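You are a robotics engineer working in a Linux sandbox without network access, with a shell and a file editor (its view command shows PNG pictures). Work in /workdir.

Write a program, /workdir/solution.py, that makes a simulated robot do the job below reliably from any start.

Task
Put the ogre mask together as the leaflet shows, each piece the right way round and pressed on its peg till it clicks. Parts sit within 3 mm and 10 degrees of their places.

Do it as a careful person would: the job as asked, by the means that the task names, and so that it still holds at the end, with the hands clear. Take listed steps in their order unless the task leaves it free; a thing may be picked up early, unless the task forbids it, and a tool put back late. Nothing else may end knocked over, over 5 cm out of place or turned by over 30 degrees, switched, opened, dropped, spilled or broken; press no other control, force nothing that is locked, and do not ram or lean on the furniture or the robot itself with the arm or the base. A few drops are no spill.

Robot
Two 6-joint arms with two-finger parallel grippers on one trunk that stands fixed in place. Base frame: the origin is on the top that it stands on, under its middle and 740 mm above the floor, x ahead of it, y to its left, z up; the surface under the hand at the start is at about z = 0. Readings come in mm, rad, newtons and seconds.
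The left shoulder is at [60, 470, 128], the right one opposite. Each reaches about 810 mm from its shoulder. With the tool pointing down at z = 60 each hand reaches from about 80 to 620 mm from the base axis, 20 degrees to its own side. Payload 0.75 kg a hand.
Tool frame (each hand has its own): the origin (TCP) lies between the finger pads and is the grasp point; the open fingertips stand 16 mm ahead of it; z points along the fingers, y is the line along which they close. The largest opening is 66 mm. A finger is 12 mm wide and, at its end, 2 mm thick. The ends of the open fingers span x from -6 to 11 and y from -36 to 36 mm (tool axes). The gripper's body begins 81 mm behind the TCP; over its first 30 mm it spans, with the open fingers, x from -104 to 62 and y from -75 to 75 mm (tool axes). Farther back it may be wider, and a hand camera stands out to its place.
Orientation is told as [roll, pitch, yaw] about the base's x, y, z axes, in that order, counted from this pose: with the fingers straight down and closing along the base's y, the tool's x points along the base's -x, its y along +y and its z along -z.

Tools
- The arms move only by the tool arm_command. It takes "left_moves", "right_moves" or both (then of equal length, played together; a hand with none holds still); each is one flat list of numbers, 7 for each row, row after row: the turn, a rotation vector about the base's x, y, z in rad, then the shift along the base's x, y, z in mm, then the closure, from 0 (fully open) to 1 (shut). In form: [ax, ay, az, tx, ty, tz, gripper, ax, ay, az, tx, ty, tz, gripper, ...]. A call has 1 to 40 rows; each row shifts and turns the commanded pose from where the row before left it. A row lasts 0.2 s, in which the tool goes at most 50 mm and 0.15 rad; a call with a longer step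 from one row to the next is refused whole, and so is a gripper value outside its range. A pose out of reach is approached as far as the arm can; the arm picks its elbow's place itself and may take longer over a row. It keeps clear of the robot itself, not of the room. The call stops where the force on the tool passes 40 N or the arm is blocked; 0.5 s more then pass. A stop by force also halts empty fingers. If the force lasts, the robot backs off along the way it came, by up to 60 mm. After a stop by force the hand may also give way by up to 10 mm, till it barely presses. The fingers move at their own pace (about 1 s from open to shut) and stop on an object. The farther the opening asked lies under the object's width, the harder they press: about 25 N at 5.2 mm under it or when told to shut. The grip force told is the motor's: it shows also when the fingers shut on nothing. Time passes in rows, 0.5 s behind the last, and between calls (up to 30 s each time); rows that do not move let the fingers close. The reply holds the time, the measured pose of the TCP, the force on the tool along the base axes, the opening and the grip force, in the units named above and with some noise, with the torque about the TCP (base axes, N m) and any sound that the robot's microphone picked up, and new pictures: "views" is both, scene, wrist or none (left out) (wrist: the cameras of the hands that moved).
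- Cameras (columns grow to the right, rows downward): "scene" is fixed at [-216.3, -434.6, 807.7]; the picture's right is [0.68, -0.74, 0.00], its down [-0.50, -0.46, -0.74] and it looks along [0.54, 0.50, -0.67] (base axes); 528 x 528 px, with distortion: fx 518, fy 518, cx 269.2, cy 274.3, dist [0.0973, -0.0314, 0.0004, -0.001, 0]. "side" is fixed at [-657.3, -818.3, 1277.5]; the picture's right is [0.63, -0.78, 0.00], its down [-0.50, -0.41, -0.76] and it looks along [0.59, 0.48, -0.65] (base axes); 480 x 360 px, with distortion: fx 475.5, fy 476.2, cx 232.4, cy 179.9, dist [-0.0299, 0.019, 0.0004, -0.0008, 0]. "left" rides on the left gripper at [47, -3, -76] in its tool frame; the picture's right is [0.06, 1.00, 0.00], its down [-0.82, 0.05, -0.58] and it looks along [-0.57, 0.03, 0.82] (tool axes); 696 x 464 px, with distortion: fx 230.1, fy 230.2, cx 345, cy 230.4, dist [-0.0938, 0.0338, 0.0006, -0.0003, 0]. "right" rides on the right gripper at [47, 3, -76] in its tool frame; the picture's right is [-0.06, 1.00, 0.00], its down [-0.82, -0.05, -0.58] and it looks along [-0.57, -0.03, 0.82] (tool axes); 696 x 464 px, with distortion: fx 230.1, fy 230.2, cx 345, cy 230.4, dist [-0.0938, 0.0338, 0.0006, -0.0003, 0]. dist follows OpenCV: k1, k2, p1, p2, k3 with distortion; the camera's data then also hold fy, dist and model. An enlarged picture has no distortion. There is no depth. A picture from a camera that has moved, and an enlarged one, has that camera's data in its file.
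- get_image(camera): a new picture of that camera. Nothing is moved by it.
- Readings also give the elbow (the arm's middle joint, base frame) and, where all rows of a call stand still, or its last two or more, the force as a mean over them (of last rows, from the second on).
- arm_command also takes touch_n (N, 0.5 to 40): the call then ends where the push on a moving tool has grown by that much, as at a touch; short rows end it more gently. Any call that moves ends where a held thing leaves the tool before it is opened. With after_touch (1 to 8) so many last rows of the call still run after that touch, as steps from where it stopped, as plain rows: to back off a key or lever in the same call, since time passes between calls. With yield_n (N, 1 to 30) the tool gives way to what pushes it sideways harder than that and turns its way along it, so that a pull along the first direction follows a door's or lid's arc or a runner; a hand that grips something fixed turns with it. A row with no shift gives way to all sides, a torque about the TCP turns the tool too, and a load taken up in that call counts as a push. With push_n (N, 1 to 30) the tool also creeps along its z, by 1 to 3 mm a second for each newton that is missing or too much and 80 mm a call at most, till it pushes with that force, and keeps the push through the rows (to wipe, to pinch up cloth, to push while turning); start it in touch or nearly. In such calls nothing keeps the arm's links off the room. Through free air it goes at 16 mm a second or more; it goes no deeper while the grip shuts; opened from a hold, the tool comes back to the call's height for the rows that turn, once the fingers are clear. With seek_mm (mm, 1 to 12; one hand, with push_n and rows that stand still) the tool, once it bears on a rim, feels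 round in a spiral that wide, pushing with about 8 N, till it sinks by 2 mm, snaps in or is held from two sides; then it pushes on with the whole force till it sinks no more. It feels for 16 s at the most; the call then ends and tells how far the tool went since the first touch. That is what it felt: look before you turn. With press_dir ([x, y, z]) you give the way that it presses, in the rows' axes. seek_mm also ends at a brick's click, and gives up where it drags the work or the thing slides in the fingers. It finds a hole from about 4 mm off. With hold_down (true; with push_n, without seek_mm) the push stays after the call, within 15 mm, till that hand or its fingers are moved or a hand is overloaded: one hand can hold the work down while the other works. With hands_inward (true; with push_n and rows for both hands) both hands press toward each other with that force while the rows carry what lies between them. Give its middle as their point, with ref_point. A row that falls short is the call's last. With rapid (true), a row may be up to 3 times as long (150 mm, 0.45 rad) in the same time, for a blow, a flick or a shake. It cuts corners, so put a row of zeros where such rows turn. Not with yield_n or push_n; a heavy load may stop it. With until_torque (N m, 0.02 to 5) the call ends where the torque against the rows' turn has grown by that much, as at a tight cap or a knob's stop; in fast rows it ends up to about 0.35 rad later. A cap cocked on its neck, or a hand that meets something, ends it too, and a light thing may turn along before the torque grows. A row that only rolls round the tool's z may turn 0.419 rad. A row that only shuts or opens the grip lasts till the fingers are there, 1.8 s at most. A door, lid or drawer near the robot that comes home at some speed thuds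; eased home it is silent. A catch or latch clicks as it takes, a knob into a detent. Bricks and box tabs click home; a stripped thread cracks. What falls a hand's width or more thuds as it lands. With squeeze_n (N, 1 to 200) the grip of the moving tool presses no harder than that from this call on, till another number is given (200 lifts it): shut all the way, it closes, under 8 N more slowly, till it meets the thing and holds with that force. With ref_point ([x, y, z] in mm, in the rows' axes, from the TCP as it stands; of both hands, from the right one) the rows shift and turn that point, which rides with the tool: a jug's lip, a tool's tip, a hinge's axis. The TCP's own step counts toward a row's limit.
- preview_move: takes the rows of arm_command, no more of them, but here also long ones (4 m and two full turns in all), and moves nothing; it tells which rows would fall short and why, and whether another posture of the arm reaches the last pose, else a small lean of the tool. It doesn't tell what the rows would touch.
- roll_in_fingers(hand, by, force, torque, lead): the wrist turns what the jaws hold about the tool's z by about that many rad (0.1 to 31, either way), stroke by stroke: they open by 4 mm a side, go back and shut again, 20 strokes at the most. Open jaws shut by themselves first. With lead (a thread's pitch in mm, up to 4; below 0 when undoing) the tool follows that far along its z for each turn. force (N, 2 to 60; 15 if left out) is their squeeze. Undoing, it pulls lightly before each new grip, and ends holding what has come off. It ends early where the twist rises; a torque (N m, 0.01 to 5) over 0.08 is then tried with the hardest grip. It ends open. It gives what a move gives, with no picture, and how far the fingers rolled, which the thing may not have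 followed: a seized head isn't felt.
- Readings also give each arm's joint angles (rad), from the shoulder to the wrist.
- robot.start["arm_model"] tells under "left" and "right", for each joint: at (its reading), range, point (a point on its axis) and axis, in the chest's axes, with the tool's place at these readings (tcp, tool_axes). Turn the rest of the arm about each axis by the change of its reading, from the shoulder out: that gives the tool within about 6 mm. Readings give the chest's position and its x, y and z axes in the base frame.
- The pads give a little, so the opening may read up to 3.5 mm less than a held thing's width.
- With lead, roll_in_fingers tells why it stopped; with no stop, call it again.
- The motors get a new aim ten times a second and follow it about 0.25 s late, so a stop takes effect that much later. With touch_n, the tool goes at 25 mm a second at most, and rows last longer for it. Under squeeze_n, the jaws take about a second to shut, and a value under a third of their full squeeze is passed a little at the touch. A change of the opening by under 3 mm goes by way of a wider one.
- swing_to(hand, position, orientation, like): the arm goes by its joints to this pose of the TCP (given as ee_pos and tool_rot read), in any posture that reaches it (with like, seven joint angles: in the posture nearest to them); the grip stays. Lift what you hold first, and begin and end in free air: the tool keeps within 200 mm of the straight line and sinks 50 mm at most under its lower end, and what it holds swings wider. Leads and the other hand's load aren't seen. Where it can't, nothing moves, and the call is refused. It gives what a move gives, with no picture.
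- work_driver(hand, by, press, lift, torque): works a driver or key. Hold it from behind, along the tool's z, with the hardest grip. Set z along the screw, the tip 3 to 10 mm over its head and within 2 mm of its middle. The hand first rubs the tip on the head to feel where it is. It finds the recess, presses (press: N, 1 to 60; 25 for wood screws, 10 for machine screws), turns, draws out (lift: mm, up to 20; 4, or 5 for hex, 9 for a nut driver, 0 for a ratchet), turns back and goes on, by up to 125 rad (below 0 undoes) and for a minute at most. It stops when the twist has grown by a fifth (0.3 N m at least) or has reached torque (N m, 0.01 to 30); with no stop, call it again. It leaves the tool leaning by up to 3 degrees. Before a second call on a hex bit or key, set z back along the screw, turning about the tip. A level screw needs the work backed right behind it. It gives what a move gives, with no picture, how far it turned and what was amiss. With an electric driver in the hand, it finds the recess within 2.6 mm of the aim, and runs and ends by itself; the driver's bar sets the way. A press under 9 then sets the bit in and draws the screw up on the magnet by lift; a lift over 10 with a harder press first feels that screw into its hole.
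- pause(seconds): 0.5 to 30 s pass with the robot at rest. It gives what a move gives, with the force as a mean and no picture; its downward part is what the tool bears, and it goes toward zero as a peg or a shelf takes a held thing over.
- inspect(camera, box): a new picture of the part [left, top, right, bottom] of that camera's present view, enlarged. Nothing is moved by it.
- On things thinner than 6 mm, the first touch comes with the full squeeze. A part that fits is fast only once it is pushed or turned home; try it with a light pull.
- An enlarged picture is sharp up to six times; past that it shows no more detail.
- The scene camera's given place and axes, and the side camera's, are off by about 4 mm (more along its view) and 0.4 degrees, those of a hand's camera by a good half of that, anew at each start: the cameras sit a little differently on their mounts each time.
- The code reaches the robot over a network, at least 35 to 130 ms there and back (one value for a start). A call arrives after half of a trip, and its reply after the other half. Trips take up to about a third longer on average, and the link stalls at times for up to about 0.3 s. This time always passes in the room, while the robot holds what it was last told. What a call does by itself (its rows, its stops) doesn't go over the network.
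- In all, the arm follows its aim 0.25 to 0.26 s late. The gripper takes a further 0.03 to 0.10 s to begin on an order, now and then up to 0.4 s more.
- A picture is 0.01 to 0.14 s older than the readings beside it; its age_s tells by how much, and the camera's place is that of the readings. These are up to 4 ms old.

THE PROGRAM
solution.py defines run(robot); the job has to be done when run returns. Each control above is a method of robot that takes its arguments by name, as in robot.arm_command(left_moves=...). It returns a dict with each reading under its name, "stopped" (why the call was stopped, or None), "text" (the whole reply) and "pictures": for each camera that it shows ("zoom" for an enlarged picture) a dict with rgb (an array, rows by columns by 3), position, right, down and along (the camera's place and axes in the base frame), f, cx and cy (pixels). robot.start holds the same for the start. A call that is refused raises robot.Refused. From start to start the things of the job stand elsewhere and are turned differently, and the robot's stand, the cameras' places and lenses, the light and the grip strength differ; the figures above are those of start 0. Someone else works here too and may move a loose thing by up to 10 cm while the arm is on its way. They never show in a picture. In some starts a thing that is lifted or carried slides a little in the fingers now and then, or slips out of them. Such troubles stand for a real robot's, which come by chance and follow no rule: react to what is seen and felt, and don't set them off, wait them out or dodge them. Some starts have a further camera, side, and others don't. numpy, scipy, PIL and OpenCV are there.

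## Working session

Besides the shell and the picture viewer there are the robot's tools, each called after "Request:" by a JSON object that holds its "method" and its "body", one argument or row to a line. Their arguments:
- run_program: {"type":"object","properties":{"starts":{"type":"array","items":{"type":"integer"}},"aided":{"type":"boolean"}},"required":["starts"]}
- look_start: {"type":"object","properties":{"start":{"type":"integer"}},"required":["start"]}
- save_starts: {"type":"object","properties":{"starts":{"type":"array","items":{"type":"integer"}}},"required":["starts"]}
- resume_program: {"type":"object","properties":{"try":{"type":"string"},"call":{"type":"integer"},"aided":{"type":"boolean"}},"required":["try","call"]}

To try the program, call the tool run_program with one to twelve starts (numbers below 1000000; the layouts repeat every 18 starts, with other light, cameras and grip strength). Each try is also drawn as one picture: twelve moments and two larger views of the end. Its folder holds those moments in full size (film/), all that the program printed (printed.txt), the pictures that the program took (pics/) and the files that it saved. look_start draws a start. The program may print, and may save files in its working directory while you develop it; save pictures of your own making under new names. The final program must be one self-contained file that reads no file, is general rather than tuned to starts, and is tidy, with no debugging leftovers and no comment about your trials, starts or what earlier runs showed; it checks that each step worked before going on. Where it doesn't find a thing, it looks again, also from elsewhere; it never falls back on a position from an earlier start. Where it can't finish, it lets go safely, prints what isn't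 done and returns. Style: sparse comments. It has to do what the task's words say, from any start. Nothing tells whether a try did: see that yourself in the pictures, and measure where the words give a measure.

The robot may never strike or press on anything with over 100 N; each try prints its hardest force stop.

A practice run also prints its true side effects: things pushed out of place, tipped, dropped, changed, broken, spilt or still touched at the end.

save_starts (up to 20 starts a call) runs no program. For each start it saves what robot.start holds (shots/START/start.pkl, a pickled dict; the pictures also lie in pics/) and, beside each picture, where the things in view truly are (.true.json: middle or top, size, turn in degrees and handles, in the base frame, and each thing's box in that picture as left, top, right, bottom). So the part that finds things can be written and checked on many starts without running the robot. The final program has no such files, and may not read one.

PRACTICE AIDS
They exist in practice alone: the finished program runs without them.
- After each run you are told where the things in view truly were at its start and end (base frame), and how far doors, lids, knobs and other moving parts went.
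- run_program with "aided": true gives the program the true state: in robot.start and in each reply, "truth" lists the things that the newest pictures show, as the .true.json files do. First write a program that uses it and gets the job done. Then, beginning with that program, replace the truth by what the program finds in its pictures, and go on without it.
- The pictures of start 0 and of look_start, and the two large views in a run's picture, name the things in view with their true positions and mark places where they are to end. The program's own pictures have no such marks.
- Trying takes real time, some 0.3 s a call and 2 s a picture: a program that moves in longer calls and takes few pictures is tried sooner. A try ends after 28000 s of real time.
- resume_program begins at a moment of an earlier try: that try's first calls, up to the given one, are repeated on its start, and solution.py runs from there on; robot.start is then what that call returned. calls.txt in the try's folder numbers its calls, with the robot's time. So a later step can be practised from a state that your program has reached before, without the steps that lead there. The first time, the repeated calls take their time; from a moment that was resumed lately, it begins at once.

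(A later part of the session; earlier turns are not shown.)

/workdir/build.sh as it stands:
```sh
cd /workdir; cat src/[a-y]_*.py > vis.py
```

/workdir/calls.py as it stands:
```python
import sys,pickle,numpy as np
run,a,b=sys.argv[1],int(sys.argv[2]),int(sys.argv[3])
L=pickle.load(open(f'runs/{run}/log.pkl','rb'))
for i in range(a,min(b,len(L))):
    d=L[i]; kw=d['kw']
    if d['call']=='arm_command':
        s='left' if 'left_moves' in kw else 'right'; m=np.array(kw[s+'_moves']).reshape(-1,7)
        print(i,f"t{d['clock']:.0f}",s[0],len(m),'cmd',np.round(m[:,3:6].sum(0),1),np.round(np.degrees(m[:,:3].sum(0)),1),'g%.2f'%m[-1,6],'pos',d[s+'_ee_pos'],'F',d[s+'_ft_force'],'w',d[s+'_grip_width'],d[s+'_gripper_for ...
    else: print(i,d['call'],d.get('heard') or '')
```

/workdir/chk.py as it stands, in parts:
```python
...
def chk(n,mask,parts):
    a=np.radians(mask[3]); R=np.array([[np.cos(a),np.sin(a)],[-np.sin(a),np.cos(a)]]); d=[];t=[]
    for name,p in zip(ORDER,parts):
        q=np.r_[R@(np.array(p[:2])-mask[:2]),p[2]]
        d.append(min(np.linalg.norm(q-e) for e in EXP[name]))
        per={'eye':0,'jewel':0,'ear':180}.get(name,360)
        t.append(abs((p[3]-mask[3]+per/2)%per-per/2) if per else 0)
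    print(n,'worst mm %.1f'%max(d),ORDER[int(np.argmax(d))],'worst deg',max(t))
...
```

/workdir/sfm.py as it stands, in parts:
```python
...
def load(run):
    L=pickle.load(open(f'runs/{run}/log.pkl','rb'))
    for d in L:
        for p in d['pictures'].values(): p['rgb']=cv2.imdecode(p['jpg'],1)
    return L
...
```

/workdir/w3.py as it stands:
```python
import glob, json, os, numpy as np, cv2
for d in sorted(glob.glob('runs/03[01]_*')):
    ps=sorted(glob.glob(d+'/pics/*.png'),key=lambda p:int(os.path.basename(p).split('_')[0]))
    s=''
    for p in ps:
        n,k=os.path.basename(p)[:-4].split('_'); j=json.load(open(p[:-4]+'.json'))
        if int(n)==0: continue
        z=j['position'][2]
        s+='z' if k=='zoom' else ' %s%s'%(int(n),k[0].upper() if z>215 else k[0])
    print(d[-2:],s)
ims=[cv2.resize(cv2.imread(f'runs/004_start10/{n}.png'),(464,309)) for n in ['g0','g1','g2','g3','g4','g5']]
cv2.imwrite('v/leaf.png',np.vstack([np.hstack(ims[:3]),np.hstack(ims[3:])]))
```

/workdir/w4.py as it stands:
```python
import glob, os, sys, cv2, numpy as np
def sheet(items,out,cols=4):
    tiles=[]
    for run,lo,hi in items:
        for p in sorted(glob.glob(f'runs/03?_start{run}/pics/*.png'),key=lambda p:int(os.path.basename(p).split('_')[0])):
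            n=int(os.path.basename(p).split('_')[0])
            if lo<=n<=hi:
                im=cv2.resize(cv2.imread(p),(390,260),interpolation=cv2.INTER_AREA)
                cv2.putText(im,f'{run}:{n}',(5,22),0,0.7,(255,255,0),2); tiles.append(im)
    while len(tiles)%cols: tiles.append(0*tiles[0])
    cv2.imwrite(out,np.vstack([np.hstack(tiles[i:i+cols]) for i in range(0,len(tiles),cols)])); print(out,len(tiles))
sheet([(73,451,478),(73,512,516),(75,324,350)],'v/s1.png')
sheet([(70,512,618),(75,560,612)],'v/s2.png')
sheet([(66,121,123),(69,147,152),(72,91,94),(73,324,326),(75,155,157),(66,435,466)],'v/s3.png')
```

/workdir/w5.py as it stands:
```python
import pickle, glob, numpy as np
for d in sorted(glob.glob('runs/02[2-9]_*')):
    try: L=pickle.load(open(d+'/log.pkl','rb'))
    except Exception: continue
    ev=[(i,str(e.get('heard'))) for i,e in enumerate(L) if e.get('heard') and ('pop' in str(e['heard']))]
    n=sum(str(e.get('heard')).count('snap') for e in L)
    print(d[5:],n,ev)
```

```bash
cd /workdir; sed -i "s/02\[2-9\]_/032_/" w5.py; python w5.py; for d in runs/032_*; do echo "== $d"; awk '/> mount moustache/{f=1} f&&/> fetch ear/{f=0} f' $d/trace.txt | grep -E "push|see_both|see_held|offset|press|!!" | sed -E 's/ +/ /g; s/push R <[^>]*>/push/' | cut -c1-150 | tail -9; done; grep -n -B6 -A3 '!!' runs/032_start70/trace.txt | cut -c1-170 | tail -50
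```

```text
032_start70 11 []
032_start75 11 []
032_start76 11 []
032_start77 11 []
032_start78 11 []
032_start79 11 []
== runs/032_start70
 532 see_both R -> True [1] moustache rel <-0.1 2.9 49.4 | 0.2 -1.5 0.0>
 537 see_held R -> True [0] fit(0.80,269) w 18.7 grasp <-31.7 -2.1 8.2 | 0.1 2.8 179.4>
 537 see_both R -> True [1] moustache rel <-0.1 -1.3 13.2 | 0.3 0.4 -0.0>
 547 push 4.90 -> None [7] snaps 7 free 2.9 <0.6 -0.1 2.7 | 0.8 1.7 0.2>
 548 see_held R -> True [0] fit(0.76,255) w 18.7 grasp <-31.7 -2.2 8.4 | 0.0 2.2 179.4>
 548 see_both R -> True [1] moustache rel <0.2 -0.1 2.3 | 0.8 2.3 0.3>
 551 offset R (moustache <0.0 -38.0 0.0 | 0.0 0.0 0.0>) -> [ 0.05 -0.47 1.21 -0.02 0. 0.03] [0] fit(0.91,361)<0.1 -0.5 1.2 | -1.0 0.1 1.9>
 551 > press R moustache <0.0 -38.0 0.0 | 0.0 0.0 1.9>
 562 push -4 -> None [4] snaps 8 free 4.5 <-1.2 0.7 0.2 | -0.8 -1.5 -0.1>
== runs/032_start75
 477 see_both R -> True [1] moustache rel <-0.8 1.5 50.6 | 0.2 1.2 1.0>
 482 see_held R -> True [0] fit(0.89,283) w 18.8 grasp <-32.1 -2.2 6.4 | -0.4 -0.1 179.1>
 482 see_both R -> True [1] moustache rel <0.4 -0.2 13.2 | 0.3 0.5 0.0>
 495 push 4.90 -> None [11] snaps 7 free 3.4 <-0.1 0.2 3.7 | 0.7 1.6 0.1>
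 496 see_held R -> True [0] fit(0.84,267) w 18.8 grasp <-32.2 -2.2 6.4 | -0.4 -0.1 179.1>
 496 see_both R -> True [1] moustache rel <0.0 0.0 3.7 | 0.7 1.6 0.1>
 499 offset R (moustache <0.0 -38.0 0.0 | 0.0 0.0 0.0>) -> [-0.18 -0.35 1.42 -0.02 0. 0. ] [0] fit(0.90,353)<-0.2 -0.3 1.4 | -0.9 0.3 0.2>
 499 > press R moustache <0.0 -38.0 0.0 | 0.0 0.0 0.2>
 511 push -4 -> None [5] snaps 8 free 3.3 <0.1 0.1 -0.3 | -0.4 -2.6 -0.1>
== runs/032_start76
 504 see_both R -> True [1] moustache rel <-1.5 1.0 45.0 | -0.0 -1.1 -0.2>
 509 see_held R -> True [0] fit(0.92,296) w 18.9 grasp <-31.0 -2.4 7.7 | -0.6 2.1 -178.9>
 509 see_both R -> True [1] moustache rel <0.1 -0.1 13.3 | 0.3 0.8 0.0>
 517 push 4.90 -> None [7] snaps 7 free 1.0 <0.7 0.2 3.7 | 0.5 1.7 0.1>
 518 see_held R -> True [0] fit(0.84,271) w 18.9 grasp <-31.0 -2.3 7.6 | -0.7 1.4 -178.9>
 518 see_both R -> True [1] moustache rel <0.6 0.0 3.4 | 0.5 2.4 0.0>
 521 offset R (moustache <0.0 -38.0 0.0 | 0.0 0.0 0.0>) -> [ 0.01 -0.3 1.26 -0.01 0.01 -0. ] [0] fit(0.90,355)<0.0 -0.3 1.3 | -0.6 0.7 -0.0>
 521 > press R moustache <0.0 -38.0 0.0 | 0.0 0.0 -0.0>
 534 push -4 -> None [4] snaps 8 free 3.8 <0.5 0.6 -0.3 | 0.3 -1.0 -0.2>
== runs/032_start77
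 476 see_both R -> True [1] moustache rel <0.8 -0.3 46.7 | -0.1 -1.8 0.3>
 481 see_held R -> True [0] fit(0.94,322) w 18.9 grasp <-31.5 -2.2 8.2 | -0.1 2.0 180.0>
 481 see_both R -> True [1] moustache rel <1.0 0.4 12.4 | 0.2 0.6 -0.1>
 491 push 4.90 -> None [5] snaps 7 free 2.8 <0.7 0.2 3.8 | -0.1 1.6 -0.1>
 492 see_held R -> True [0] fit(0.89,302) w 18.9 grasp <-31.6 -2.2 8.1 | -0.1 1.6 -180.0>
 492 see_both R -> True [1] moustache rel <0.7 -0.0 3.6 | -0.1 2.0 -0.1>
 495 offset R (moustache <0.0 -38.0 0.0 | 0.0 0.0 0.0>) -> [ 0.22 -0.31 1.65 -0.01 0. -0. ] [0] fit(0.88,368)<0.2 -0.3 1.6 | -0.7 0.0 -0.2>
 495 > press R moustache <0.0 -38.0 0.0 | 0.0 0.0 -0.2>
 505 push -4 -> None [4] snaps 8 free 4.7 <-1.1 0.1 -0.1 | -0.1 -0.3 0.0>
== runs/032_start78
 481 see_both R -> True [1] moustache rel <-4.1 0.5 47.6 | 0.1 7.5 1.2>
 486 see_held R -> True [0] fit(0.89,286) w 18.5 grasp <-32.5 -2.2 7.5 | -0.5 2.3 178.4>
 486 see_both R -> True [1] moustache rel <0.5 -0.2 11.5 | 0.3 0.9 -0.0>
 492 push 4.90 -> None [5] snaps 7 free 3.3 <0.1 0.1 2.7 | 0.4 2.0 -0.2>
 493 see_held R -> True [0] fit(0.86,275) w 18.5 grasp <-32.7 -2.2 7.3 | -0.6 2.2 178.4>
 493 see_both R -> True [1] moustache rel <0.1 0.1 2.9 | 0.5 2.1 -0.1>
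 496 offset R (moustache <0.0 -38.0 0.0 | 0.0 0.0 0.0>) -> [ 0.03 -0.34 1.53 -0. 0.01 0. ] [0] fit(0.89,339)<0.0 -0.3 1.5 | -0.3 0.4 0.1>
 496 > press R moustache <0.0 -38.0 0.0 | 0.0 0.0 0.1>
 508 push -4 -> None [5] snaps 8 free 4.4 <0.0 0.4 -0.5 | -0.0 -1.5 -0.1>
== runs/032_start79
 490 see_both R -> True [1] moustache rel <0.3 0.1 49.7 | -0.2 -0.8 0.5>
 495 see_held R -> True [0] fit(0.93,302) w 18.5 grasp <-31.4 -2.2 7.4 | 0.6 2.7 179.8>
 495 see_both R -> True [1] moustache rel <0.9 -0.5 12.6 | -0.2 0.0 -0.1>
 502 push 4.90 -> None [6] snaps 7 free 3.4 <0.6 -0.4 2.9 | 0.0 1.2 0.1>
 503 see_held R -> True [0] fit(0.87,282) w 18.5 grasp <-31.7 -2.1 7.3 | 0.6 3.0 179.9>
 503 see_both R -> True [1] moustache rel <0.8 -0.4 3.2 | -0.1 0.8 0.0>
 506 offset R (moustache <0.0 -38.0 0.0 | 0.0 0.0 0.0>) -> [ 0.25 -0.23 1.75 -0.01 0. 0.05] [0] fit(0.90,359)<0.3 -0.2 1.8 | -0.7 0.1 2.7>
 506 > press R moustache <0.0 -38.0 0.0 | 0.0 0.0 2.7>
 516 push -4 -> None [3] snaps 8 free 3.6 <-0.6 0.3 0.6 | 0.1 -1.3 0.1>
104- 214 > fetch diadem <0.0 87.9 0.0 | 0.0 0.0 0.0>
105- 214  > bring_near diadem<398.8 69.1 0.0 | 0.0 0.0 -99.4> ((0.23 <0.0 9.4 5.5 | 0.0 0.0 180.0>) (0.71 <0.0 9.4 5.5 | 0.0 0.0 0.0>))
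106- 214   > pick L diadem<398.8 69.1 0.0 | 0.0 0.0 -99.4> <0.0 9.4 5.0 | 0.0 0.0 0.0>
107- 219    see_piece L diadem<398.8 69.1 0.0 | 0.0 0.0 -99.4> True -> None [1] fit(0.97,711)diadem<398.5 69.0 0.0 | 0.0 0.0 -99.5>
108- 221    > look_round L [398.54  69.04]
109- 225     spot_pieces L -> None [1] eyeb(462,165) mous(323,198) ear (208,179) jewe(577,193) eyeb(172,298) ear (422,322) mout(315,353) diad(352,130)
110: 225    !! see_piece: the diadem is not where it was
111: 225   !! pick: the diadem is not where it was
112: 225  !! bring_near: the diadem is not where it was
113: 225 !! fetch: the diadem is not where it was
114- 225 > recover 
115- 225 > fetch diadem <0.0 87.9 0.0 | 0.0 0.0 0.0>
116- 225  > bring_near diadem<352.1 130.4 0.0 | 0.0 0.0 -94.2> ((0.23 <0.0 9.4 5.5 | 0.0 0.0 180.0>) (0.71 <0.0 9.4 5.5 | 0.0 0.0 0.0>))
--
245- 485    descend L <210.0 42.0 -1.0 | 0.0 0.0 -82.3> 3 1.50 -> 1.77 [5] <-0.2 -0.4 1.8 | -0.0 -0.9 0.1>
246- 487  > pick R moustache<209.6 42.1 0.0 | 0.0 0.0 -82.2> <-32.0 -2.4 8.0 | 0.0 0.0 -176.6>
247- 494   see_piece R moustache<209.6 42.1 0.0 | 0.0 0.0 -82.2> True -> None [1] fit(0.77,329)moustache<210.4 41.9 0.0 | 0.0 0.0 -82.0>
248- 496   see_piece R moustache<210.4 41.9 0.0 | 0.0 0.0 -82.0> False -> None [1] fit(0.87,331)moustache<210.4 42.0 0.0 | 0.0 0.0 -81.9>
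249- 499   descend R <203.5 73.3 8.0 | 0.0 0.0 101.5> 1.20 -> -0.28 [3] <-0.3 -0.7 -0.3 | -0.7 0.3 0.1>
250- 500   take R moustache <210.4 42.0 0.0 | 0.0 0.0 -81.9> -> None [1] w 18.8
251: 501   !! see_held: the piece is not in the fingers
252: 501  !! pick: the piece is not in the fingers
253: 501 !! fetch: the piece is not in the fingers
254- 501 > recover 
255- 503 > retrieve moustache <0.0 -38.0 0.0 | 0.0 0.0 0.0>
256- 503  > find_stray moustache [203.73  72.62]
```

```bash
cd /workdir; python calls.py 032_start70 496 506; sed -n 256,275p runs/032_start70/trace.txt | cut -c1-170; python - <<'EOF'
import pickle
L=pickle.load(open('runs/032_start70/log.pkl','rb'))
for i in (499,500,501): print(i,L[i]['text'][:200].replace('\n',' | '))
EOF
echo; grep -h "see_held" runs/032_start70/trace.txt | sed -E 's/ +/ /g' | cut -c1-110 | head -70; for r in 028_start55 029_start51; do grep -B3 -A1 '!!' runs/$r/trace.txt | grep -B4 -A1 -E "left the tool|not in the fingers" | cut -c1-150 | head -12; done
```

```text
496 t636 r 5 cmd [  0.5  -1.8 -15.9] [-0.3 -0.6  0.1] g0.43 pos [205.9, 82.6, 32.9] F [0.1, 2.9, 3.5] w 37.0 0.1  
497 t637 r 3 cmd [ 0.8  0.4 -5.8] [ 0.3 -0.3  0. ] g0.43 pos [207.4, 83.4, 28.3] F [0.1, -0.7, 3.4] w 37.0 0.1  
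498 t638 r 2 cmd [-1.  -0.3 -3.1] [ 0.   0.3 -0.1] g0.43 pos [207.4, 82.8, 22.9] F [1.5, 5.4, 2.6] w 37.0 0.1  
499 t639 r 1 cmd [0. 0. 0.] [ 0. -0.  0.] g1.00 pos [207.2, 82.1, 21.8] F [2.7, 8.1, 3.9] w 18.8 33.8  
500 t641 r 4 cmd [ 0.2  2.2 33.6] [ 1.  -0.5  0. ] g1.00 pos [206.9, 82.5, 41.0] F [-0.7, -2.9, -4.2] w 0.0 21.5  
501 t642 r 1 cmd [0. 0. 0.] [ 0. -0. -0.] g0.94 pos [207.0, 82.7, 41.5] F [-0.8, -3.8, -3.6] w 3.6 0.1  
502 t644 r 7 cmd [-0.9 -2.3 44.4] [-1.4  0.3 -0. ] g0.94 pos [206.9, 83.0, 98.9] F [-1.3, -7.2, -0.6] w 3.6 0.1  
503 t646 r 9 cmd [-10.9 -72.3 117.2] [ 15.7   1.6 -21. ] g0.94 pos [194.2, 13.0, 209.7] F [3.0, 12.3, 2.7] w 3.6 0.1  
504 get_image 
505 t650 r 13 cmd [ -50.7  110.4 -113. ] [ -0.2   1.7 -46.9] g0.94 pos [143.5, 121.2, 103.4] F [-0.9, -13.7, -1.9] w 3.6 0.1  
 503  > find_stray moustache [203.73  72.62]
 505   odd_spots R moustache [160. 147. 116.] -> ([212.  32.   8.] [224. -44.   8.] [216.  92.   8.]) [0] 
 505   > study moustache [212.  32.   8.] [160. 147. 116.]
 514    all round 0.87 tilt 2 mid [214.1  45.8   7.1]
 514    all round 0.70 tilt 179 mid [214.   45.5   6.3]
 514   < study -> (0.87 <214.3 45.8 -0.5 | -0.0 -1.5 -83.4>) [9] 
 514  < find_stray -> <214.3 45.8 -0.5 | -0.0 -1.5 -83.4> [11] 
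 514 > fetch moustache <0.0 -38.0 0.0 | 0.0 0.0 0.0>
 514  > pick R moustache<214.3 45.8 0.0 | 0.0 0.0 -83.4> <-32.0 -2.4 8.0 | 0.0 0.0 -176.6>
 519   see_piece R moustache<214.3 45.8 0.0 | 0.0 0.0 -83.4> True -> None [1] fit(0.41,178)moustache<214.3 45.8 0.0 | 0.0 0.0 -83.5>
 521   see_piece R moustache<214.3 45.8 0.0 | 0.0 0.0 -83.5> False -> None [1] fit(0.87,338)moustache<214.4 45.9 0.0 | 0.0 0.0 -83.5>
 526   descend R <208.4 77.4 8.0 | 0.0 0.0 99.9> 1.20 -> 0.37 [5] <0.9 -0.7 0.4 | -0.3 -0.6 0.1>
 527   take R moustache <214.4 45.9 0.0 | 0.0 0.0 -83.5> -> None [1] w 18.7
 529   see_held R -> True [1] fit(0.86,290) w 18.7 grasp <-31.6 -2.2 8.9 | 0.1 1.1 179.3>
 529 > mount moustache <0.0 -38.0 0.0 | 0.0 0.0 0.0> <-32.0 -2.4 8.0 | 0.0 0.0 -176.6>
 532  see_held R -> True [0] fit(0.90,301) w 18.7 grasp <-31.6 -2.1 8.5 | 0.1 2.6 179.3>
 532  see_mask R -> True [0] fit(0.90,1698)mask<258.7 -123.7 30.0 | 0.0 0.0 -90.3>
 532  see_both R -> True [1] moustache rel <-0.1 2.9 49.4 | 0.2 -1.5 0.0>
 536  descend R <220.7 -123.5 43.0 | 0.0 0.0 -90.3> 1.20 1.50 -> -0.16 [3] <-0.0 -1.1 -0.2 | 0.3 0.6 -0.0>
 537  see_held R -> True [0] fit(0.80,269) w 18.7 grasp <-31.7 -2.1 8.2 | 0.1 2.8 179.4>
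499 clock: 639.4 | left_ee_pos: [280.4, 348.0, 248.2] | left_tool_rot: [0.047, -0.04, -0.581] | left_ft_force: [-2.4, 0.3, -1.5] | left_mean force: [-2.42, 0.75, -1.67] | left_wrist_torque: [-0.1, -0.08, -0.01] | lef
500 clock: 640.9 | left_ee_pos: [280.5, 348.0, 248.2] | left_tool_rot: [0.047, -0.04, -0.581] | left_ft_force: [-1.9, 1.3, -1.1] | left_wrist_torque: [-0.09, -0.06, -0.05] | left_grip_width: 31.9 | left_gripper_force
501 clock: 641.9 | left_ee_pos: [280.5, 348.0, 248.3] | left_tool_rot: [0.047, -0.04, -0.581] | left_ft_force: [-3.2, 0.3, -1.7] | left_mean force: [-2.28, 0.6, -1.3] | left_wrist_torque: [-0.09, -0.05, 0.02] | left_

 54 see_held L -> True [1] fit(0.87,139) w 51.0 grasp <1.1 2.6 5.1 | 0.6 -0.6 0.1>
 58 see_held L -> True [1] fit(0.82,131) w 51.0 grasp <1.2 2.6 5.0 | 0.6 -0.6 0.2>
 77 see_held R -> True [1] fit(0.87,140) w 51.3 grasp <0.8 2.6 6.2 | 0.2 0.2 179.7>
 80 see_held R -> True [0] fit(0.85,136) w 51.3 grasp <0.6 2.7 6.0 | 0.4 0.2 179.9>
 85 see_held R -> True [0] fit(0.74,118) w 51.3 grasp <0.8 2.6 6.6 | 0.4 0.5 179.7>
 113 see_held R -> True [1] fit(0.83,93) w 28.4 grasp <0.5 -0.3 1.4 | 0.7 0.9 154.2>
 116 see_held R -> True [0] fit(0.87,96) w 28.4 grasp <0.0 -0.1 0.5 | 1.0 1.8 154.2>
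 121 see_held R -> True [0] fit(0.85,94) w 28.4 grasp <-0.2 0.1 0.1 | 1.0 1.7 154.2>
 132 see_held R -> True [0] fit(0.84,92) w 28.4 grasp <-0.0 0.0 0.1 | 0.7 1.2 154.2>
 160 see_held L -> True [1] fit(0.95,106) w 28.6 grasp <-0.0 -0.2 4.6 | -0.3 -0.8 -30.1>
 164 see_held L -> True [1] fit(0.83,93) w 28.5 grasp <-0.0 -0.2 4.6 | -0.3 -0.9 -30.1>
 191 see_held R -> True [1] fit(0.99,110) w 28.5 grasp <1.1 -0.6 3.5 | -0.7 0.0 154.1>
 194 see_held R -> True [0] fit(0.98,109) w 28.5 grasp <0.8 -0.5 3.1 | -0.5 0.4 154.2>
 199 see_held R -> True [0] fit(0.98,108) w 28.5 grasp <0.9 -0.6 3.1 | -0.7 0.1 154.2>
 236 see_held L -> True [1] fit(0.98,684) w 43.9 grasp <-1.0 9.4 5.5 | 0.8 10.8 0.0>
 240 see_held L -> True [1] fit(0.99,694) w 43.6 grasp <-0.5 9.3 9.8 | 0.6 10.9 0.0>
 260 see_held R -> True [1] fit(0.90,626) w 43.9 grasp <-0.1 9.4 3.9 | 0.1 0.6 180.0>
 263 see_held R -> True [0] fit(0.92,547) w 43.9 grasp <-0.2 9.4 3.8 | 0.2 0.7 179.9>
 268 see_held R -> True [0] fit(0.92,545) w 43.9 grasp <-0.3 9.4 3.6 | 0.3 0.9 179.9>
 295 see_held L -> True [1] fit(0.17,20) w 14.7 grasp <-0.2 1.5 4.8 | -0.8 0.5 179.5>
 299 see_held L -> True [1] fit(0.67,90) w 14.7 grasp <0.0 1.5 5.1 | -0.7 0.2 179.4>
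 320 see_held R -> True [1] fit(0.78,107) w 14.6 grasp <-0.1 1.4 8.2 | 0.1 -1.4 1.0>
 324 see_held R -> True [0] fit(0.79,108) w 14.6 grasp <0.8 1.3 9.6 | 0.2 -3.2 1.1>
 328 see_held R -> True [0] fit(0.79,108) w 14.6 grasp <0.6 1.3 10.0 | 0.3 -2.9 0.7>
 353 see_held L -> True [1] fit(0.87,115) w 14.8 grasp <-0.6 1.2 4.6 | -0.5 -0.7 0.7>
 357 see_held L -> True [1] fit(0.86,115) w 14.8 grasp <0.4 1.1 5.9 | -0.5 -2.2 0.8>
 376 see_held R -> True [1] fit(0.81,110) w 15.1 grasp <0.7 1.4 6.7 | 0.0 0.9 178.7>
 379 see_held R -> True [0] fit(0.89,119) w 15.1 grasp <0.7 1.4 7.2 | 0.1 0.6 179.2>
 384 see_held R -> True [0] fit(0.85,113) w 15.1 grasp <0.8 1.5 7.4 | 0.1 0.6 179.4>
 409 see_held L -> True [1] fit(0.99,385) w 25.4 grasp <0.2 -1.7 3.7 | 0.3 -0.8 -0.4>
 414 see_held L -> True [1] fit(0.99,383) w 25.4 grasp <0.3 -1.8 3.6 | 0.2 -0.8 -0.3>
 439 see_held R -> True [1] fit(0.99,379) w 25.1 grasp <-0.7 -1.7 6.3 | 0.3 0.8 -179.9>
 443 see_held R -> True [0] fit(0.97,371) w 25.1 grasp <-0.9 -1.7 6.2 | 0.2 1.2 179.9>
 447 see_held R -> True [0] fit(0.95,361) w 25.1 grasp <-0.9 -1.7 6.1 | 0.1 1.1 179.9>
 476 see_held L -> True [1] fit(0.86,352) w 19.1 grasp <-0.6 -1.0 5.3 | 1.1 -0.2 0.7>
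 480 see_held L -> True [1] fit(0.90,372) w 19.1 grasp <-0.5 -1.0 5.3 | 1.1 -0.1 0.7>
 501 !! see_held: the piece is not in the fingers
 529 see_held R -> True [1] fit(0.86,290) w 18.7 grasp <-31.6 -2.2 8.9 | 0.1 1.1 179.3>
 532 see_held R -> True [0] fit(0.90,301) w 18.7 grasp <-31.6 -2.1 8.5 | 0.1 2.6 179.3>
 537 see_held R -> True [0] fit(0.80,269) w 18.7 grasp <-31.7 -2.1 8.2 | 0.1 2.8 179.4>
 548 see_held R -> True [0] fit(0.76,255) w 18.7 grasp <-31.7 -2.2 8.4 | 0.0 2.2 179.4>
 579 see_held L -> True [1] fit(0.89,269) w 24.5 grasp <-0.2 1.2 4.6 | 0.3 0.5 -90.3>
 583 see_held L -> True [1] fit(0.91,276) w 24.5 grasp <-0.2 1.2 4.6 | 0.5 0.5 -90.4>
 606 see_held R -> True [1] fit(0.86,265) w 24.2 grasp <-0.1 -0.8 12.9 | -0.5 -0.6 89.9>
 612 see_held R -> True [0] fit(0.89,272) w 24.2 grasp <-0.1 -0.5 13.0 | -0.4 -0.8 89.9>
 616 see_held R -> True [0] fit(0.91,279) w 24.2 grasp <-0.1 -0.5 12.8 | -0.3 -0.8 89.9>
 623 see_held R -> True [0] fit(0.89,273) w 24.2 grasp <-0.1 -0.5 12.8 | -0.5 -0.9 89.8>
 652 see_held L -> True [1] fit(0.90,270) w 24.4 grasp <-0.2 0.3 4.8 | 0.3 0.0 -90.0>
 656 see_held L -> True [1] fit(0.91,272) w 24.4 grasp <-0.2 0.4 5.0 | 0.3 0.1 -90.0>
 674 see_held R -> True [1] fit(0.85,261) w 24.2 grasp <-0.0 -1.0 11.7 | -0.5 -0.5 89.6>
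 680 see_held R -> True [0] fit(0.90,275) w 24.2 grasp <-0.0 -0.4 11.3 | 0.3 -0.6 89.8>
 685 see_held R -> True [0] fit(0.89,272) w 24.2 grasp <-0.0 -0.4 11.1 | 0.2 -0.7 89.9>
 706 see_held R -> True [0] fit(0.90,274) w 24.2 grasp <-0.0 -0.4 11.2 | 0.2 -0.8 89.9>
 710 see_held R -> True [0] fit(0.88,270) w 24.2 grasp <-0.0 -0.4 11.2 | 0.2 -0.9 89.9>
 726 see_held R -> True [0] fit(0.89,272) w 24.2 grasp <-0.0 -0.4 11.1 | 0.2 -0.8 89.9>
 757 see_held L -> True [1] fit(0.97,33) w 18.7 grasp <-1.3 0.6 1.9 | -5.8 -10.2 -29.9>
 762 see_held L -> True [1] fit(0.97,33) w 18.7 grasp <-1.4 0.6 2.0 | -5.8 -10.2 -29.8>
 782 see_held R -> True [1] fit(0.91,33) w 18.7 grasp <0.1 -0.0 2.9 | 0.1 0.9 154.4>
 785 see_held R -> True [0] fit(0.97,33) w 18.7 grasp <0.0 -0.2 3.3 | 0.1 0.9 154.4>
 789 see_held R -> True [0] fit(1.00,34) w 18.7 grasp <-0.1 -0.2 3.0 | 0.1 0.9 154.4>
 351 > recover 
--
 393   see_held R -> True [1] fit(0.99,381) w 24.9 grasp <-1.1 -1.6 8.9 | 0.1 0.1 -179.9>
 393 > mount mouth <0.0 -72.1 0.0 | 0.0 0.0 0.0> <0.0 -1.5 6.5 | 0.0 0.0 180.0>
 395  ** right stopped in row 10 (right hand): the held thing left the tool; the commanded pose is now the measured one heard=None 
 395 !! mount: stopped in row 10 (right hand): the held thing left the tool; the commanded pose is now the measured one
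 395 > recover 
 114 > recover 
--
 511   see_held R -> True [1] fit(0.84,299) w 19.7 grasp <-27.4 -2.4 6.7 | -1.0 1.5 -176.4>
 511 > mount moustache <0.0 -38.0 0.0 | 0.0 0.0 0.0> <-28.0 -2.2 8.0 | 0.0 0.0 -176.6>
 513  ** right stopped in row 1 (right hand): the held thing left the tool; the commanded pose is now the measured one heard=None 
 513 !! mount: stopped in row 1 (right hand): the held thing left the tool; the commanded pose is now the measured one
 513 > recover 
```

```bash
cd /workdir; bash build.sh && cp vis.py solution.py; python -c "import solution; print('ok')"; diff solution.py v/solution_031.py; grep -nE "\bopen\(|pickle|truth|imwrite|\.save|Logged|traceback" solution.py; awk 'length>120' solution.py | wc -l; grep -n "#" solution.py | cut -c1-150; cp solution.py v/solution_033.py
```

```text
ok
1256c1256
<           'moustache': (20.5, [(32, -2.4, 8, -0.06), (-32, -2.4, 8, np.pi + 0.06)]),
---
>           'moustache': (20.5, [(28, -2.2, 8, -0.06), (-28, -2.2, 8, np.pi + 0.06)]),
0
93:# ---------------------------------------------------------------- models
288:# Each piece has its origin at the mouth of its socket and lies as on the mask.
342:# ---------------------------------------------------------------- vision
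582:    if not model.period:  # its bulk tells little of how it is turned
758:# ---------------------------------------------------------------- arms
776:        self.limits[4, 0] = 0.3  # nearer to straight, the wrist may flip over
1202:        place, read = self.first_view  # the arm may creep while it stands
1227:        swings = self.held != 'jewel'  # that one looks the same however it leans
1245:# ---------------------------------------------------------------- the scene
1247:# The leaflet's order, with each socket's place on the mask.
1252:# Each piece's width, and the (x, y, z, yaw) at which the fingertips hold it so that they
1253:# clear the pieces that are on the mask by then.
1259:# These leave the fingers no room at their seats: they are let go on the peg and then pressed.
1265:# Where the cameras look over the table: (arm, x, y, distance, yaw).
1280:        self.fallen = set()  # kinds that may lie socket up, which a single view doesn't tell
1519:# ---------------------------------------------------------------- handling
1572:        turns = (0,) if name == 'moustache' else turns  # its socket has to be on the camera's side
1623:        if arm.load < 1:  # a hand that is still led upward would ride up the piece
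1783:# ---------------------------------------------------------------- the job
1915:            except Exception as setback:  # a refused call or a fit that breaks down counts as one too
```

Request:
{"method": "run_program", "body": {
  "starts": [80,81,82,83,84,85]
}}

```text
start 80: the program ran to its end; ended at 1237 s after 929 calls; force stops 0; side effects: none; picture: runs/033_start80/film.png
truly, at the start (base frame, mm): ogre mask middle [280.0, -110.0, 19.0], turned -99.0 degrees; carved nose middle [99.0, 108.0, 15.0], turned 137.0 degrees; round eye middle [119.0, -13.0, 10.0], turned -91.0 degrees; round eye middle [220.0, 175.0, 10.0], turned -172.0 degrees; gilt diadem middle [421.0, 67.0, 12.0], turned -104.0 degrees; eyebrow middle [248.0, 35.0, 8.0], turned -105.0 degrees; eyebrow middle [288.0, 309.0, 8.0], turned 154.0 degrees; fanged mouth middle [125.0, 259.0, 8.0], turned 12.0 degrees; moustache middle [447.0, 221.0, 8.0], turned -135.0 degrees; ear ornament middle [515.0, 146.0, 10.0], turned 165.0 degrees; ear ornament middle [445.0, 358.0, 10.0], turned 154.0 degrees; brow jewel middle [377.0, 258.0, 8.0], turned 85.0 degrees; leaflet middle [579.0, -156.0, 133.0], turned -97.0 degrees; desk fan middle [608.0, 667.0, 355.0], turned -99.0 degrees
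truly, at the end (base frame, mm): ogre mask middle [278.0, -112.0, 19.0], turned -100.0 degrees; carved nose middle [278.0, -112.0, 45.0], turned -100.0 degrees; round eye middle [295.0, -149.0, 40.0], turned -132.0 degrees; round eye middle [307.0, -83.0, 40.0], turned 156.0 degrees; gilt diadem middle [372.0, -129.0, 42.0], turned -100.0 degrees; eyebrow middle [326.0, -157.0, 38.0], turned -100.0 degrees; eyebrow middle [338.0, -86.0, 38.0], turned -101.0 degrees; fanged mouth middle [205.0, -99.0, 38.0], turned -100.0 degrees; moustache middle [239.0, -105.0, 38.0], turned -100.0 degrees; ear ornament middle [268.0, -201.0, 24.0], turned 79.0 degrees; ear ornament middle [299.0, -24.0, 24.0], turned 79.0 degrees; brow jewel middle [365.0, -127.0, 53.0], turned 66.0 degrees; leaflet middle [579.0, -156.0, 133.0], turned -97.0 degrees; enamel tin middle [518.0, -569.0, 26.0], turned -99.0 degrees; enamel tin middle [500.0, -678.0, 26.0], turned -99.0 degrees; enamel tin middle [568.0, -633.0, 26.0], turned -99.0 degrees
truly, parts that move: desk fan speed dial turns from 0 (shut) to 120 (open) degrees: 0 at the start, 0 to 0 on the way, 0 at the end; desk fan vanes turns from 0 (shut) to 180 (open) degrees: 0 at the start, 0 to 0 on the way, 0 at the end
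The mask is put together.

start 81: the program ran to its end; ended at 1105 s after 895 calls; force stops 0; side effects: none; picture: runs/033_start81/film.png
truly, at the start (base frame, mm): ogre mask middle [287.0, -114.0, 19.0], turned -83.0 degrees; carved nose middle [363.0, 85.0, 15.0], turned -99.0 degrees; round eye middle [127.0, 44.0, 10.0], turned -70.0 degrees; round eye middle [324.0, 182.0, 10.0], turned -46.0 degrees; gilt diadem middle [452.0, 116.0, 12.0], turned -94.0 degrees; eyebrow middle [194.0, 78.0, 8.0], turned -40.0 degrees; eyebrow middle [156.0, 229.0, 8.0], turned -80.0 degrees; fanged mouth middle [596.0, 214.0, 8.0], turned -145.0 degrees; moustache middle [448.0, 262.0, 8.0], turned -134.0 degrees; ear ornament middle [436.0, 365.0, 10.0], turned 22.0 degrees; ear ornament middle [217.0, 364.0, 10.0], turned -152.0 degrees; brow jewel middle [211.0, 160.0, 8.0], turned -43.0 degrees; desk fan speed dial middle [575.0, 714.0, 202.0], turned to 0.0 degrees (shut 0.0, open 120.0); leaflet middle [619.0, -124.0, 133.0], turned -99.0 degrees; desk fan middle [644.0, 703.0, 355.0], turned -99.0 degrees; desk fan vanes middle [603.0, 710.0, 420.0], turned to 0.0 degrees (shut 0.0, open 180.0)
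truly, at the end (base frame, mm): ogre mask middle [284.0, -117.0, 19.0], turned -83.0 degrees; carved nose middle [285.0, -117.0, 45.0], turned -83.0 degrees; round eye middle [312.0, -148.0, 40.0], turned -98.0 degrees; round eye middle [304.0, -80.0, 40.0], turned -93.0 degrees; gilt diadem middle [379.0, -105.0, 42.0], turned -83.0 degrees; eyebrow middle [343.0, -146.0, 38.0], turned -84.0 degrees; eyebrow middle [335.0, -74.0, 38.0], turned -84.0 degrees; fanged mouth middle [211.0, -125.0, 38.0], turned -83.0 degrees; moustache middle [245.0, -121.0, 38.0], turned -83.0 degrees; ear ornament middle [301.0, -205.0, 24.0], turned -83.0 degrees; ear ornament middle [280.0, -27.0, 24.0], turned 96.0 degrees; brow jewel middle [373.0, -106.0, 53.0], turned -35.0 degrees; enamel tin middle [553.0, -534.0, 26.0], turned -99.0 degrees; enamel tin middle [621.0, -489.0, 26.0], turned -99.0 degrees; leaflet middle [619.0, -124.0, 133.0], turned -99.0 degrees; enamel tin middle [535.0, -642.0, 26.0], turned -99.0 degrees
truly, parts that move: desk fan speed dial turns from 0 (shut) to 120 (open) degrees: 0 at the start, 0 to 0 on the way, 0 at the end; desk fan vanes turns from 0 (shut) to 180 (open) degrees: 0 at the start, 0 to 0 on the way, 0 at the end
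The mask is put together.

start 82: the program ran to its end; ended at 956 s after 723 calls; force stops 0; side effects: none; picture: runs/033_start82/film.png
truly, at the start (base frame, mm): ogre mask middle [286.0, -77.0, 19.0], turned -98.0 degrees; carved nose middle [96.0, 55.0, 15.0], turned -114.0 degrees; round eye middle [351.0, 137.0, 10.0], turned -26.0 degrees; round eye middle [223.0, 210.0, 10.0], turned -172.0 degrees; gilt diadem middle [449.0, 177.0, 12.0], turned 18.0 degrees; eyebrow middle [279.0, 106.0, 8.0], turned -116.0 degrees; eyebrow middle [315.0, 205.0, 8.0], turned -121.0 degrees; fanged mouth middle [68.0, 150.0, 8.0], turned -50.0 degrees; moustache middle [206.0, 320.0, 8.0], turned 61.0 degrees; ear ornament middle [361.0, 307.0, 10.0], turned -114.0 degrees; ear ornament middle [454.0, 351.0, 10.0], turned 137.0 degrees; brow jewel middle [411.0, 250.0, 8.0], turned -17.0 degrees; leaflet middle [601.0, -142.0, 133.0], turned -103.0 degrees
truly, at the end (base frame, mm): ogre mask middle [287.0, -78.0, 19.0], turned -98.0 degrees; carved nose middle [287.0, -79.0, 45.0], turned -98.0 degrees; round eye middle [306.0, -115.0, 40.0], turned -33.0 degrees; round eye middle [315.0, -48.0, 40.0], turned -180.0 degrees; gilt diadem middle [381.0, -92.0, 42.0], turned -98.0 degrees; eyebrow middle [336.0, -122.0, 38.0], turned -94.0 degrees; eyebrow middle [346.0, -50.0, 38.0], turned -99.0 degrees; fanged mouth middle [214.0, -68.0, 38.0], turned -98.0 degrees; moustache middle [247.0, -73.0, 38.0], turned -98.0 degrees; ear ornament middle [280.0, -168.0, 24.0], turned 81.0 degrees; ear ornament middle [305.0, 10.0, 24.0], turned 83.0 degrees; brow jewel middle [375.0, -91.0, 53.0], turned -23.0 degrees; enamel tin middle [553.0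, -534.0, 26.0], turned -99.0 degrees; leaflet middle [601.0, -142.0, 133.0], turned -103.0 degrees; enamel tin middle [621.0, -489.0, 26.0], turned -99.0 degrees; enamel tin middle [535.0, -642.0, 26.0], turned -99.0 degrees
truly, parts that move: desk fan speed dial turns from 0 (shut) to 120 (open) degrees: 0 at the start, 0 to 0 on the way, 0 at the end
The mask is put together.

start 83: the program ran to its end; ended at 907 s after 731 calls; force stops 0; side effects: none; picture: runs/033_start83/film.png
truly, at the start (base frame, mm): ogre mask middle [255.0, -143.0, 19.0], turned -84.0 degrees; carved nose middle [445.0, 54.0, 15.0], turned -135.0 degrees; round eye middle [158.0, 96.0, 10.0], turned -6.0 degrees; round eye middle [308.0, 287.0, 10.0], turned 108.0 degrees; gilt diadem middle [543.0, 165.0, 12.0], turned -144.0 degrees; eyebrow middle [282.0, 224.0, 8.0], turned -41.0 degrees; eyebrow middle [237.0, 170.0, 8.0], turned 175.0 degrees; fanged mouth middle [463.0, 340.0, 8.0], turned 102.0 degrees; moustache middle [47.0, 188.0, 8.0], turned -9.0 degrees; ear ornament middle [370.0, 197.0, 10.0], turned -105.0 degrees; ear ornament middle [254.0, 353.0, 10.0], turned 67.0 degrees; brow jewel middle [235.0, 259.0, 8.0], turned 111.0 degrees; leaflet middle [583.0, -159.0, 133.0], turned -99.0 degrees
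truly, at the end (base frame, mm): ogre mask middle [254.0, -145.0, 19.0], turned -84.0 degrees; carved nose middle [254.0, -145.0, 45.0], turned -84.0 degrees; round eye middle [281.0, -177.0, 40.0], turned -31.0 degrees; round eye middle [274.0, -109.0, 40.0], turned 113.0 degrees; gilt diadem middle [349.0, -136.0, 42.0], turned -84.0 degrees; eyebrow middle [305.0, -104.0, 38.0], turned -86.0 degrees; eyebrow middle [312.0, -176.0, 38.0], turned -85.0 degrees; fanged mouth middle [180.0, -153.0, 38.0], turned -84.0 degrees; moustache middle [214.0, -149.0, 38.0], turned -84.0 degrees; ear ornament middle [269.0, -234.0, 24.0], turned -85.0 degrees; ear ornament middle [251.0, -55.0, 24.0], turned -84.0 degrees; brow jewel middle [342.0, -137.0, 53.0], turned 116.0 degrees; leaflet middle [583.0, -159.0, 133.0], turned -99.0 degrees; enamel tin middle [518.0, -569.0, 26.0], turned -99.0 degrees; enamel tin middle [586.0, -525.0, 26.0], turned -99.0 degrees; desk fan speed dial middle [539.0, 679.0, 202.0], turned to 0.0 degrees (shut 0.0, open 120.0)
truly, parts that move: desk fan speed dial turns from 0 (shut) to 120 (open) degrees: 0 at the start, 0 to 0 on the way, 0 at the end
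The mask is put together.

start 84: the program ran to its end; ended at 1040 s after 832 calls; force stops 0; side effects: none; picture: runs/033_start84/film.png
truly, at the start (base frame, mm): ogre mask middle [274.0, -128.0, 19.0], turned -89.0 degrees; carved nose middle [362.0, 190.0, 15.0], turned 67.0 degrees; round eye middle [290.0, 264.0, 10.0], turned -10.0 degrees; round eye middle [163.0, 257.0, 10.0], turned -80.0 degrees; gilt diadem middle [400.0, 66.0, 12.0], turned -61.0 degrees; eyebrow middle [460.0, 189.0, 8.0], turned -56.0 degrees; eyebrow middle [169.0, 93.0, 8.0], turned -17.0 degrees; fanged mouth middle [48.0, 137.0, 8.0], turned -154.0 degrees; moustache middle [237.0, 154.0, 8.0], turned 84.0 degrees; ear ornament middle [478.0, 251.0, 10.0], turned -136.0 degrees; ear ornament middle [381.0, 329.0, 10.0], turned 53.0 degrees; brow jewel middle [242.0, 331.0, 8.0], turned -77.0 degrees; leaflet middle [583.0, -159.0, 133.0], turned -99.0 degrees
truly, at the end (base frame, mm): ogre mask middle [273.0, -131.0, 19.0], turned -89.0 degrees; carved nose middle [274.0, -131.0, 45.0], turned -89.0 degrees; round eye middle [297.0, -96.0, 40.0], turned -11.0 degrees; round eye middle [298.0, -164.0, 40.0], turned -107.0 degrees; gilt diadem middle [369.0, -129.0, 42.0], turned -89.0 degrees; eyebrow middle [328.0, -94.0, 38.0], turned -86.0 degrees; eyebrow middle [329.0, -166.0, 38.0], turned -90.0 degrees; fanged mouth middle [200.0, -132.0, 38.0], turned -90.0 degrees; moustache middle [234.0, -131.0, 38.0], turned -90.0 degrees; ear ornament middle [281.0, -221.0, 24.0], turned 92.0 degrees; ear ornament middle [278.0, -41.0, 24.0], turned -88.0 degrees; brow jewel middle [363.0, -129.0, 53.0], turned -76.0 degrees; leaflet middle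 [583.0, -159.0, 133.0], turned -99.0 degrees; enamel tin middle [518.0, -569.0, 26.0], turned -99.0 degrees; desk fan speed dial middle [539.0, 679.0, 202.0], turned to 0.0 degrees (shut 0.0, open 120.0); enamel tin middle [500.0, -678.0, 26.0], turned -99.0 degrees
truly, parts that move: desk fan speed dial turns from 0 (shut) to 120 (open) degrees: 0 at the start, 0 to 0 on the way, 0 at the end; desk fan vanes turns from 0 (shut) to 180 (open) degrees: 0 at the start, 0 to 0 on the way, 0 at the end
The mask is put together.

start 85: the program ran to its end; ended at 1204 s after 915 calls; force stops 0; side effects: none; picture: runs/033_start85/film.png
truly, at the start (base frame, mm): ogre mask middle [244.0, -142.0, 19.0], turned -104.0 degrees; carved nose middle [328.0, 50.0, 15.0], turned -99.0 degrees; round eye middle [375.0, 247.0, 10.0], turned -76.0 degrees; round eye middle [481.0, 226.0, 10.0], turned -9.0 degrees; gilt diadem middle [412.0, 72.0, 12.0], turned -98.0 degrees; eyebrow middle [100.0, 4.0, 8.0], turned 163.0 degrees; eyebrow middle [226.0, 193.0, 8.0], turned 162.0 degrees; fanged mouth middle [150.0, 265.0, 8.0], turned -128.0 degrees; moustache middle [333.0, 160.0, 8.0], turned -99.0 degrees; ear ornament middle [512.0, 133.0, 10.0], turned -106.0 degrees; ear ornament middle [386.0, 346.0, 10.0], turned 31.0 degrees; brow jewel middle [313.0, 325.0, 8.0], turned -20.0 degrees; leaflet middle [583.0, -159.0, 133.0], turned -99.0 degrees
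truly, at the end (base frame, mm): ogre mask middle [243.0, -144.0, 19.0], turned -105.0 degrees; carved nose middle [244.0, -145.0, 45.0], turned -105.0 degrees; round eye middle [275.0, -118.0, 40.0], turned -92.0 degrees; round eye middle [258.0, -183.0, 40.0], turned -26.0 degrees; gilt diadem middle [336.0, -169.0, 42.0], turned -105.0 degrees; eyebrow middle [287.0, -193.0, 38.0], turned -105.0 degrees; eyebrow middle [306.0, -123.0, 38.0], turned -102.0 degrees; fanged mouth middle [172.0, -126.0, 38.0], turned -105.0 degrees; moustache middle [205.0, -134.0, 38.0], turned -104.0 degrees; ear ornament middle [227.0, -233.0, 24.0], turned -104.0 degrees; ear ornament middle [272.0, -59.0, 24.0], turned -104.0 degrees; brow jewel middle [330.0, -167.0, 53.0], turned -33.0 degrees; leaflet middle [583.0, -159.0, 133.0], turned -99.0 degrees; enamel tin middle [518.0, -569.0, 26.0], turned -99.0 degrees; desk fan speed dial middle [539.0, 679.0, 202.0], turned to 0.0 degrees (shut 0.0, open 120.0); enamel tin middle [500.0, -678.0, 26.0], turned -99.0 degrees
truly, parts that move: desk fan speed dial turns from 0 (shut) to 120 (open) degrees: 0 at the start, 0 to 0 on the way, 0 at the end
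The mask is put together.
```

```bash
cd /workdir; sed -i "s/03\[01\]_/033_/" w3.py; python w3.py; cat > chk3.py <<'EOF'
from chk import chk
chk(80,(278,-112,19,-100),[(278,-112,45,-100),(295,-149,40,0),(307,-83,40,0),(372,-129,42,-100),(326,-157,38,-100),(338,-86,38,-101),(205,-99,38,-100),(239,-105,38,-100),(268,-201,24,79),(299,-24,24,79),(365,-127,53,0)])
chk(81,(284,-117,19,-83),[(285,-117,45,-83),(312,-148,40,0),(304,-80,40,0),(379,-105,42,-83),(343,-146,38,-84),(335,-74,38,-84),(211,-125,38,-83),(245,-121,38,-83),(301,-205,24,-83),(280,-27,24,96),(373,-106,53,0)])
chk(82,(287,-78,19,-98),[(287,-79,45,-98),(306,-115,40,0),(315,-48,40,0),(381,-92,42,-98),(336,-122,38,-94),(346,-50,38,-99),(214,-68,38,-98),(247,-73,38,-98),(280,-168,24,81),(305,10,24,83),(375,-91,53,0)])
chk(83,(254,-145,19,-84),[(254,-145,45,-84),(281,-177,40,0),(274,-109,40,0),(349,-136,42,-84),(305,-104,38,-86),(312,-176,38,-85),(180,-153,38,-84),(214,-149,38,-84),(269,-234,24,-85),(251,-55,24,-84),(342,-137,53,0)])
chk(84,(273,-131,19,-89),[(274,-131,45,-89),(297,-96,40,0),(298,-164,40,0),(369,-129,42,-89),(328,-94,38,-86),(329,-166,38,-90),(200,-132,38,-90),(234,-131,38,-90),(281,-221,24,92),(278,-41,24,-88),(363,-129,53,0)])
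chk(85,(243,-144,19,-105),[(244,-145,45,-105),(275,-118,40,0),(258,-183,40,0),(336,-169,42,-105),(287,-193,38,-105),(306,-123,38,-102),(172,-126,38,-105),(205,-134,38,-104),(227,-233,24,-104),(272,-59,24,-104),(330,-167,53,0)])
EOF
python chk3.py
```

```text
80 zz 7R 10Rzzz 23Lzzz 33Lzzzzzzzzz 44Lz 48Lz 51lzzz 79rzz 98Rzzzz 115Rzzzz 144Lzzzz 191Rzzzz 235Rzzzz 256rzzzzz 294rzzzzz 335lzzz 361rzzzzz 395lzzz 420rz 426Rzzz 431rzzzzz 471r 474Rz 480lzzz 506rzzzzz 549lzzz 575rzzzzz 617lzzz 644rzzzzz 684lzzz 707rzzzzzz 741r 757lzzz 780rzzzzzz 825r 845lzzz 868rzzzzzz 902r 919lzzz 944rzzzzzzz
81 zz 8R 11Rzzz 22Lzzz 34Lzzzzzzz 44Lzz 50Lzzz 56lzzz 84rzzzzz 124rzzzzzz 168r 185lzz 206Rzzzz 224lzzz 255rzzzzz 294lzzz 329rzzzzz 362rzzzzz 405lzzz 432rzzzzz 476lzzz 507rzzz 527Rzzzz 564Rzzzz 583rzzzzz 629lzzz 657rzzz 686rzzzzzz 723r 740lzzz 769rzzzzzz 801r 819lzzz 845rzzzzzz 878r 892lzzz 916rzzzzzz
82 zz 7R 10Rzzz 21Lzzz 32Lzzzzzzzz 42Lzz 47Lzz 55rzzzzz 99lzzz 128rzzzzz 167lzzz 194rzzzzz 230lzzz 257rzzzzz 297lzzz 324rzzzzz 360lzzz 384rzzzzz 434lzzz 458rzzzzz 493lzzz 518rzzzzzz 550r 565lzzz 590rzzzzzz 625r 639lzzz 665rzzzzzz 697r 710lzzz 735rzzzzzzz
83 zz 8R 11Rzzz 21lzzz 32Lzzzzzzzzzz 44L 47Lzzz 52lzzz 87rzzzzz 128rzzzzz 168lzzz 196rzzzzz 239lz 256lzzz 284rzzzzz 331lzzz 357rzzzzz 391lzzz 416rzzzzz 452lzzz 477rzzzzz 510lzzz 534rzzzzzz 563r 578lzzz 602rzzzzzz 640r 654lzzz 678rzzzzzz 713r 725lzzz 750rzzzzzzz
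84 zz 7R 10Rzzz 21Lzzz 30Lzzzzzzzzzz 43Lz 47Lzzz 52lzz 73Lzzzz 98lzzz 127rzzzzz 166lzzz 194r 196Rz 199rzzzzz 239lzzz 269rzzzzz 317lzzz 347rzzzzz 395lzzz 422rzzzzz 461lzzz 492rzzzzz 532lzzz 560rzzzzz 594lzzz 624rzzzzzz 657r 672lzzz 700rzzzzzz 731r 746lzzz 769rzzzzzz 811r 827lzzz 852rzzzzzz
85 zz 7R 10Rzzz 21lzzz 34Lzzzzzzzz 46Lz 49Lzzz 55lzzz 84rzz 103Rzzzz 143Rzzzz 161rzzzzz 199lzzz 229rzzzzzz 269r 284lzzz 310rzzzzz 345lzzz 370rzzz 395rzzzzz 439rzzzzz 478lzzz 505rzzzzzzzzz 577lzzz 609rzzzzz 646lzzz 671rzzz 695rzzzzzz 730r 745lzzz 769rzzzzzz 805r 821lzzz 846rzzzzzz 885r 899lzzz 924rzzzzzz 957rzz
80 worst mm 1.5 eye worst deg 1.0
81 worst mm 1.0 mouth worst deg 1.0
82 worst mm 1.2 nose worst deg 4.0
83 worst mm 1.6 jewel worst deg 2.0
84 worst mm 0.8 moustache worst deg 3.0
85 worst mm 1.1 ear worst deg 3.0
```

```bash
cd /workdir; cat > w7.py <<'EOF'
import re
exec(open('w4.py').read().split("sheet([(73")[0])
sheet([(80,79,102),(80,115,119),(80,144,148),(80,191,195),(80,420,426),(84,52,77),(85,84,107)],'v/s1.png',5)
sheet([(81,185,210),(81,507,531),(81,657,686),(83,239,256),(85,530,575)],'v/s2.png',5)
EOF
python w7.py
```

```text
v/s1.png 25
v/s2.png 25
```

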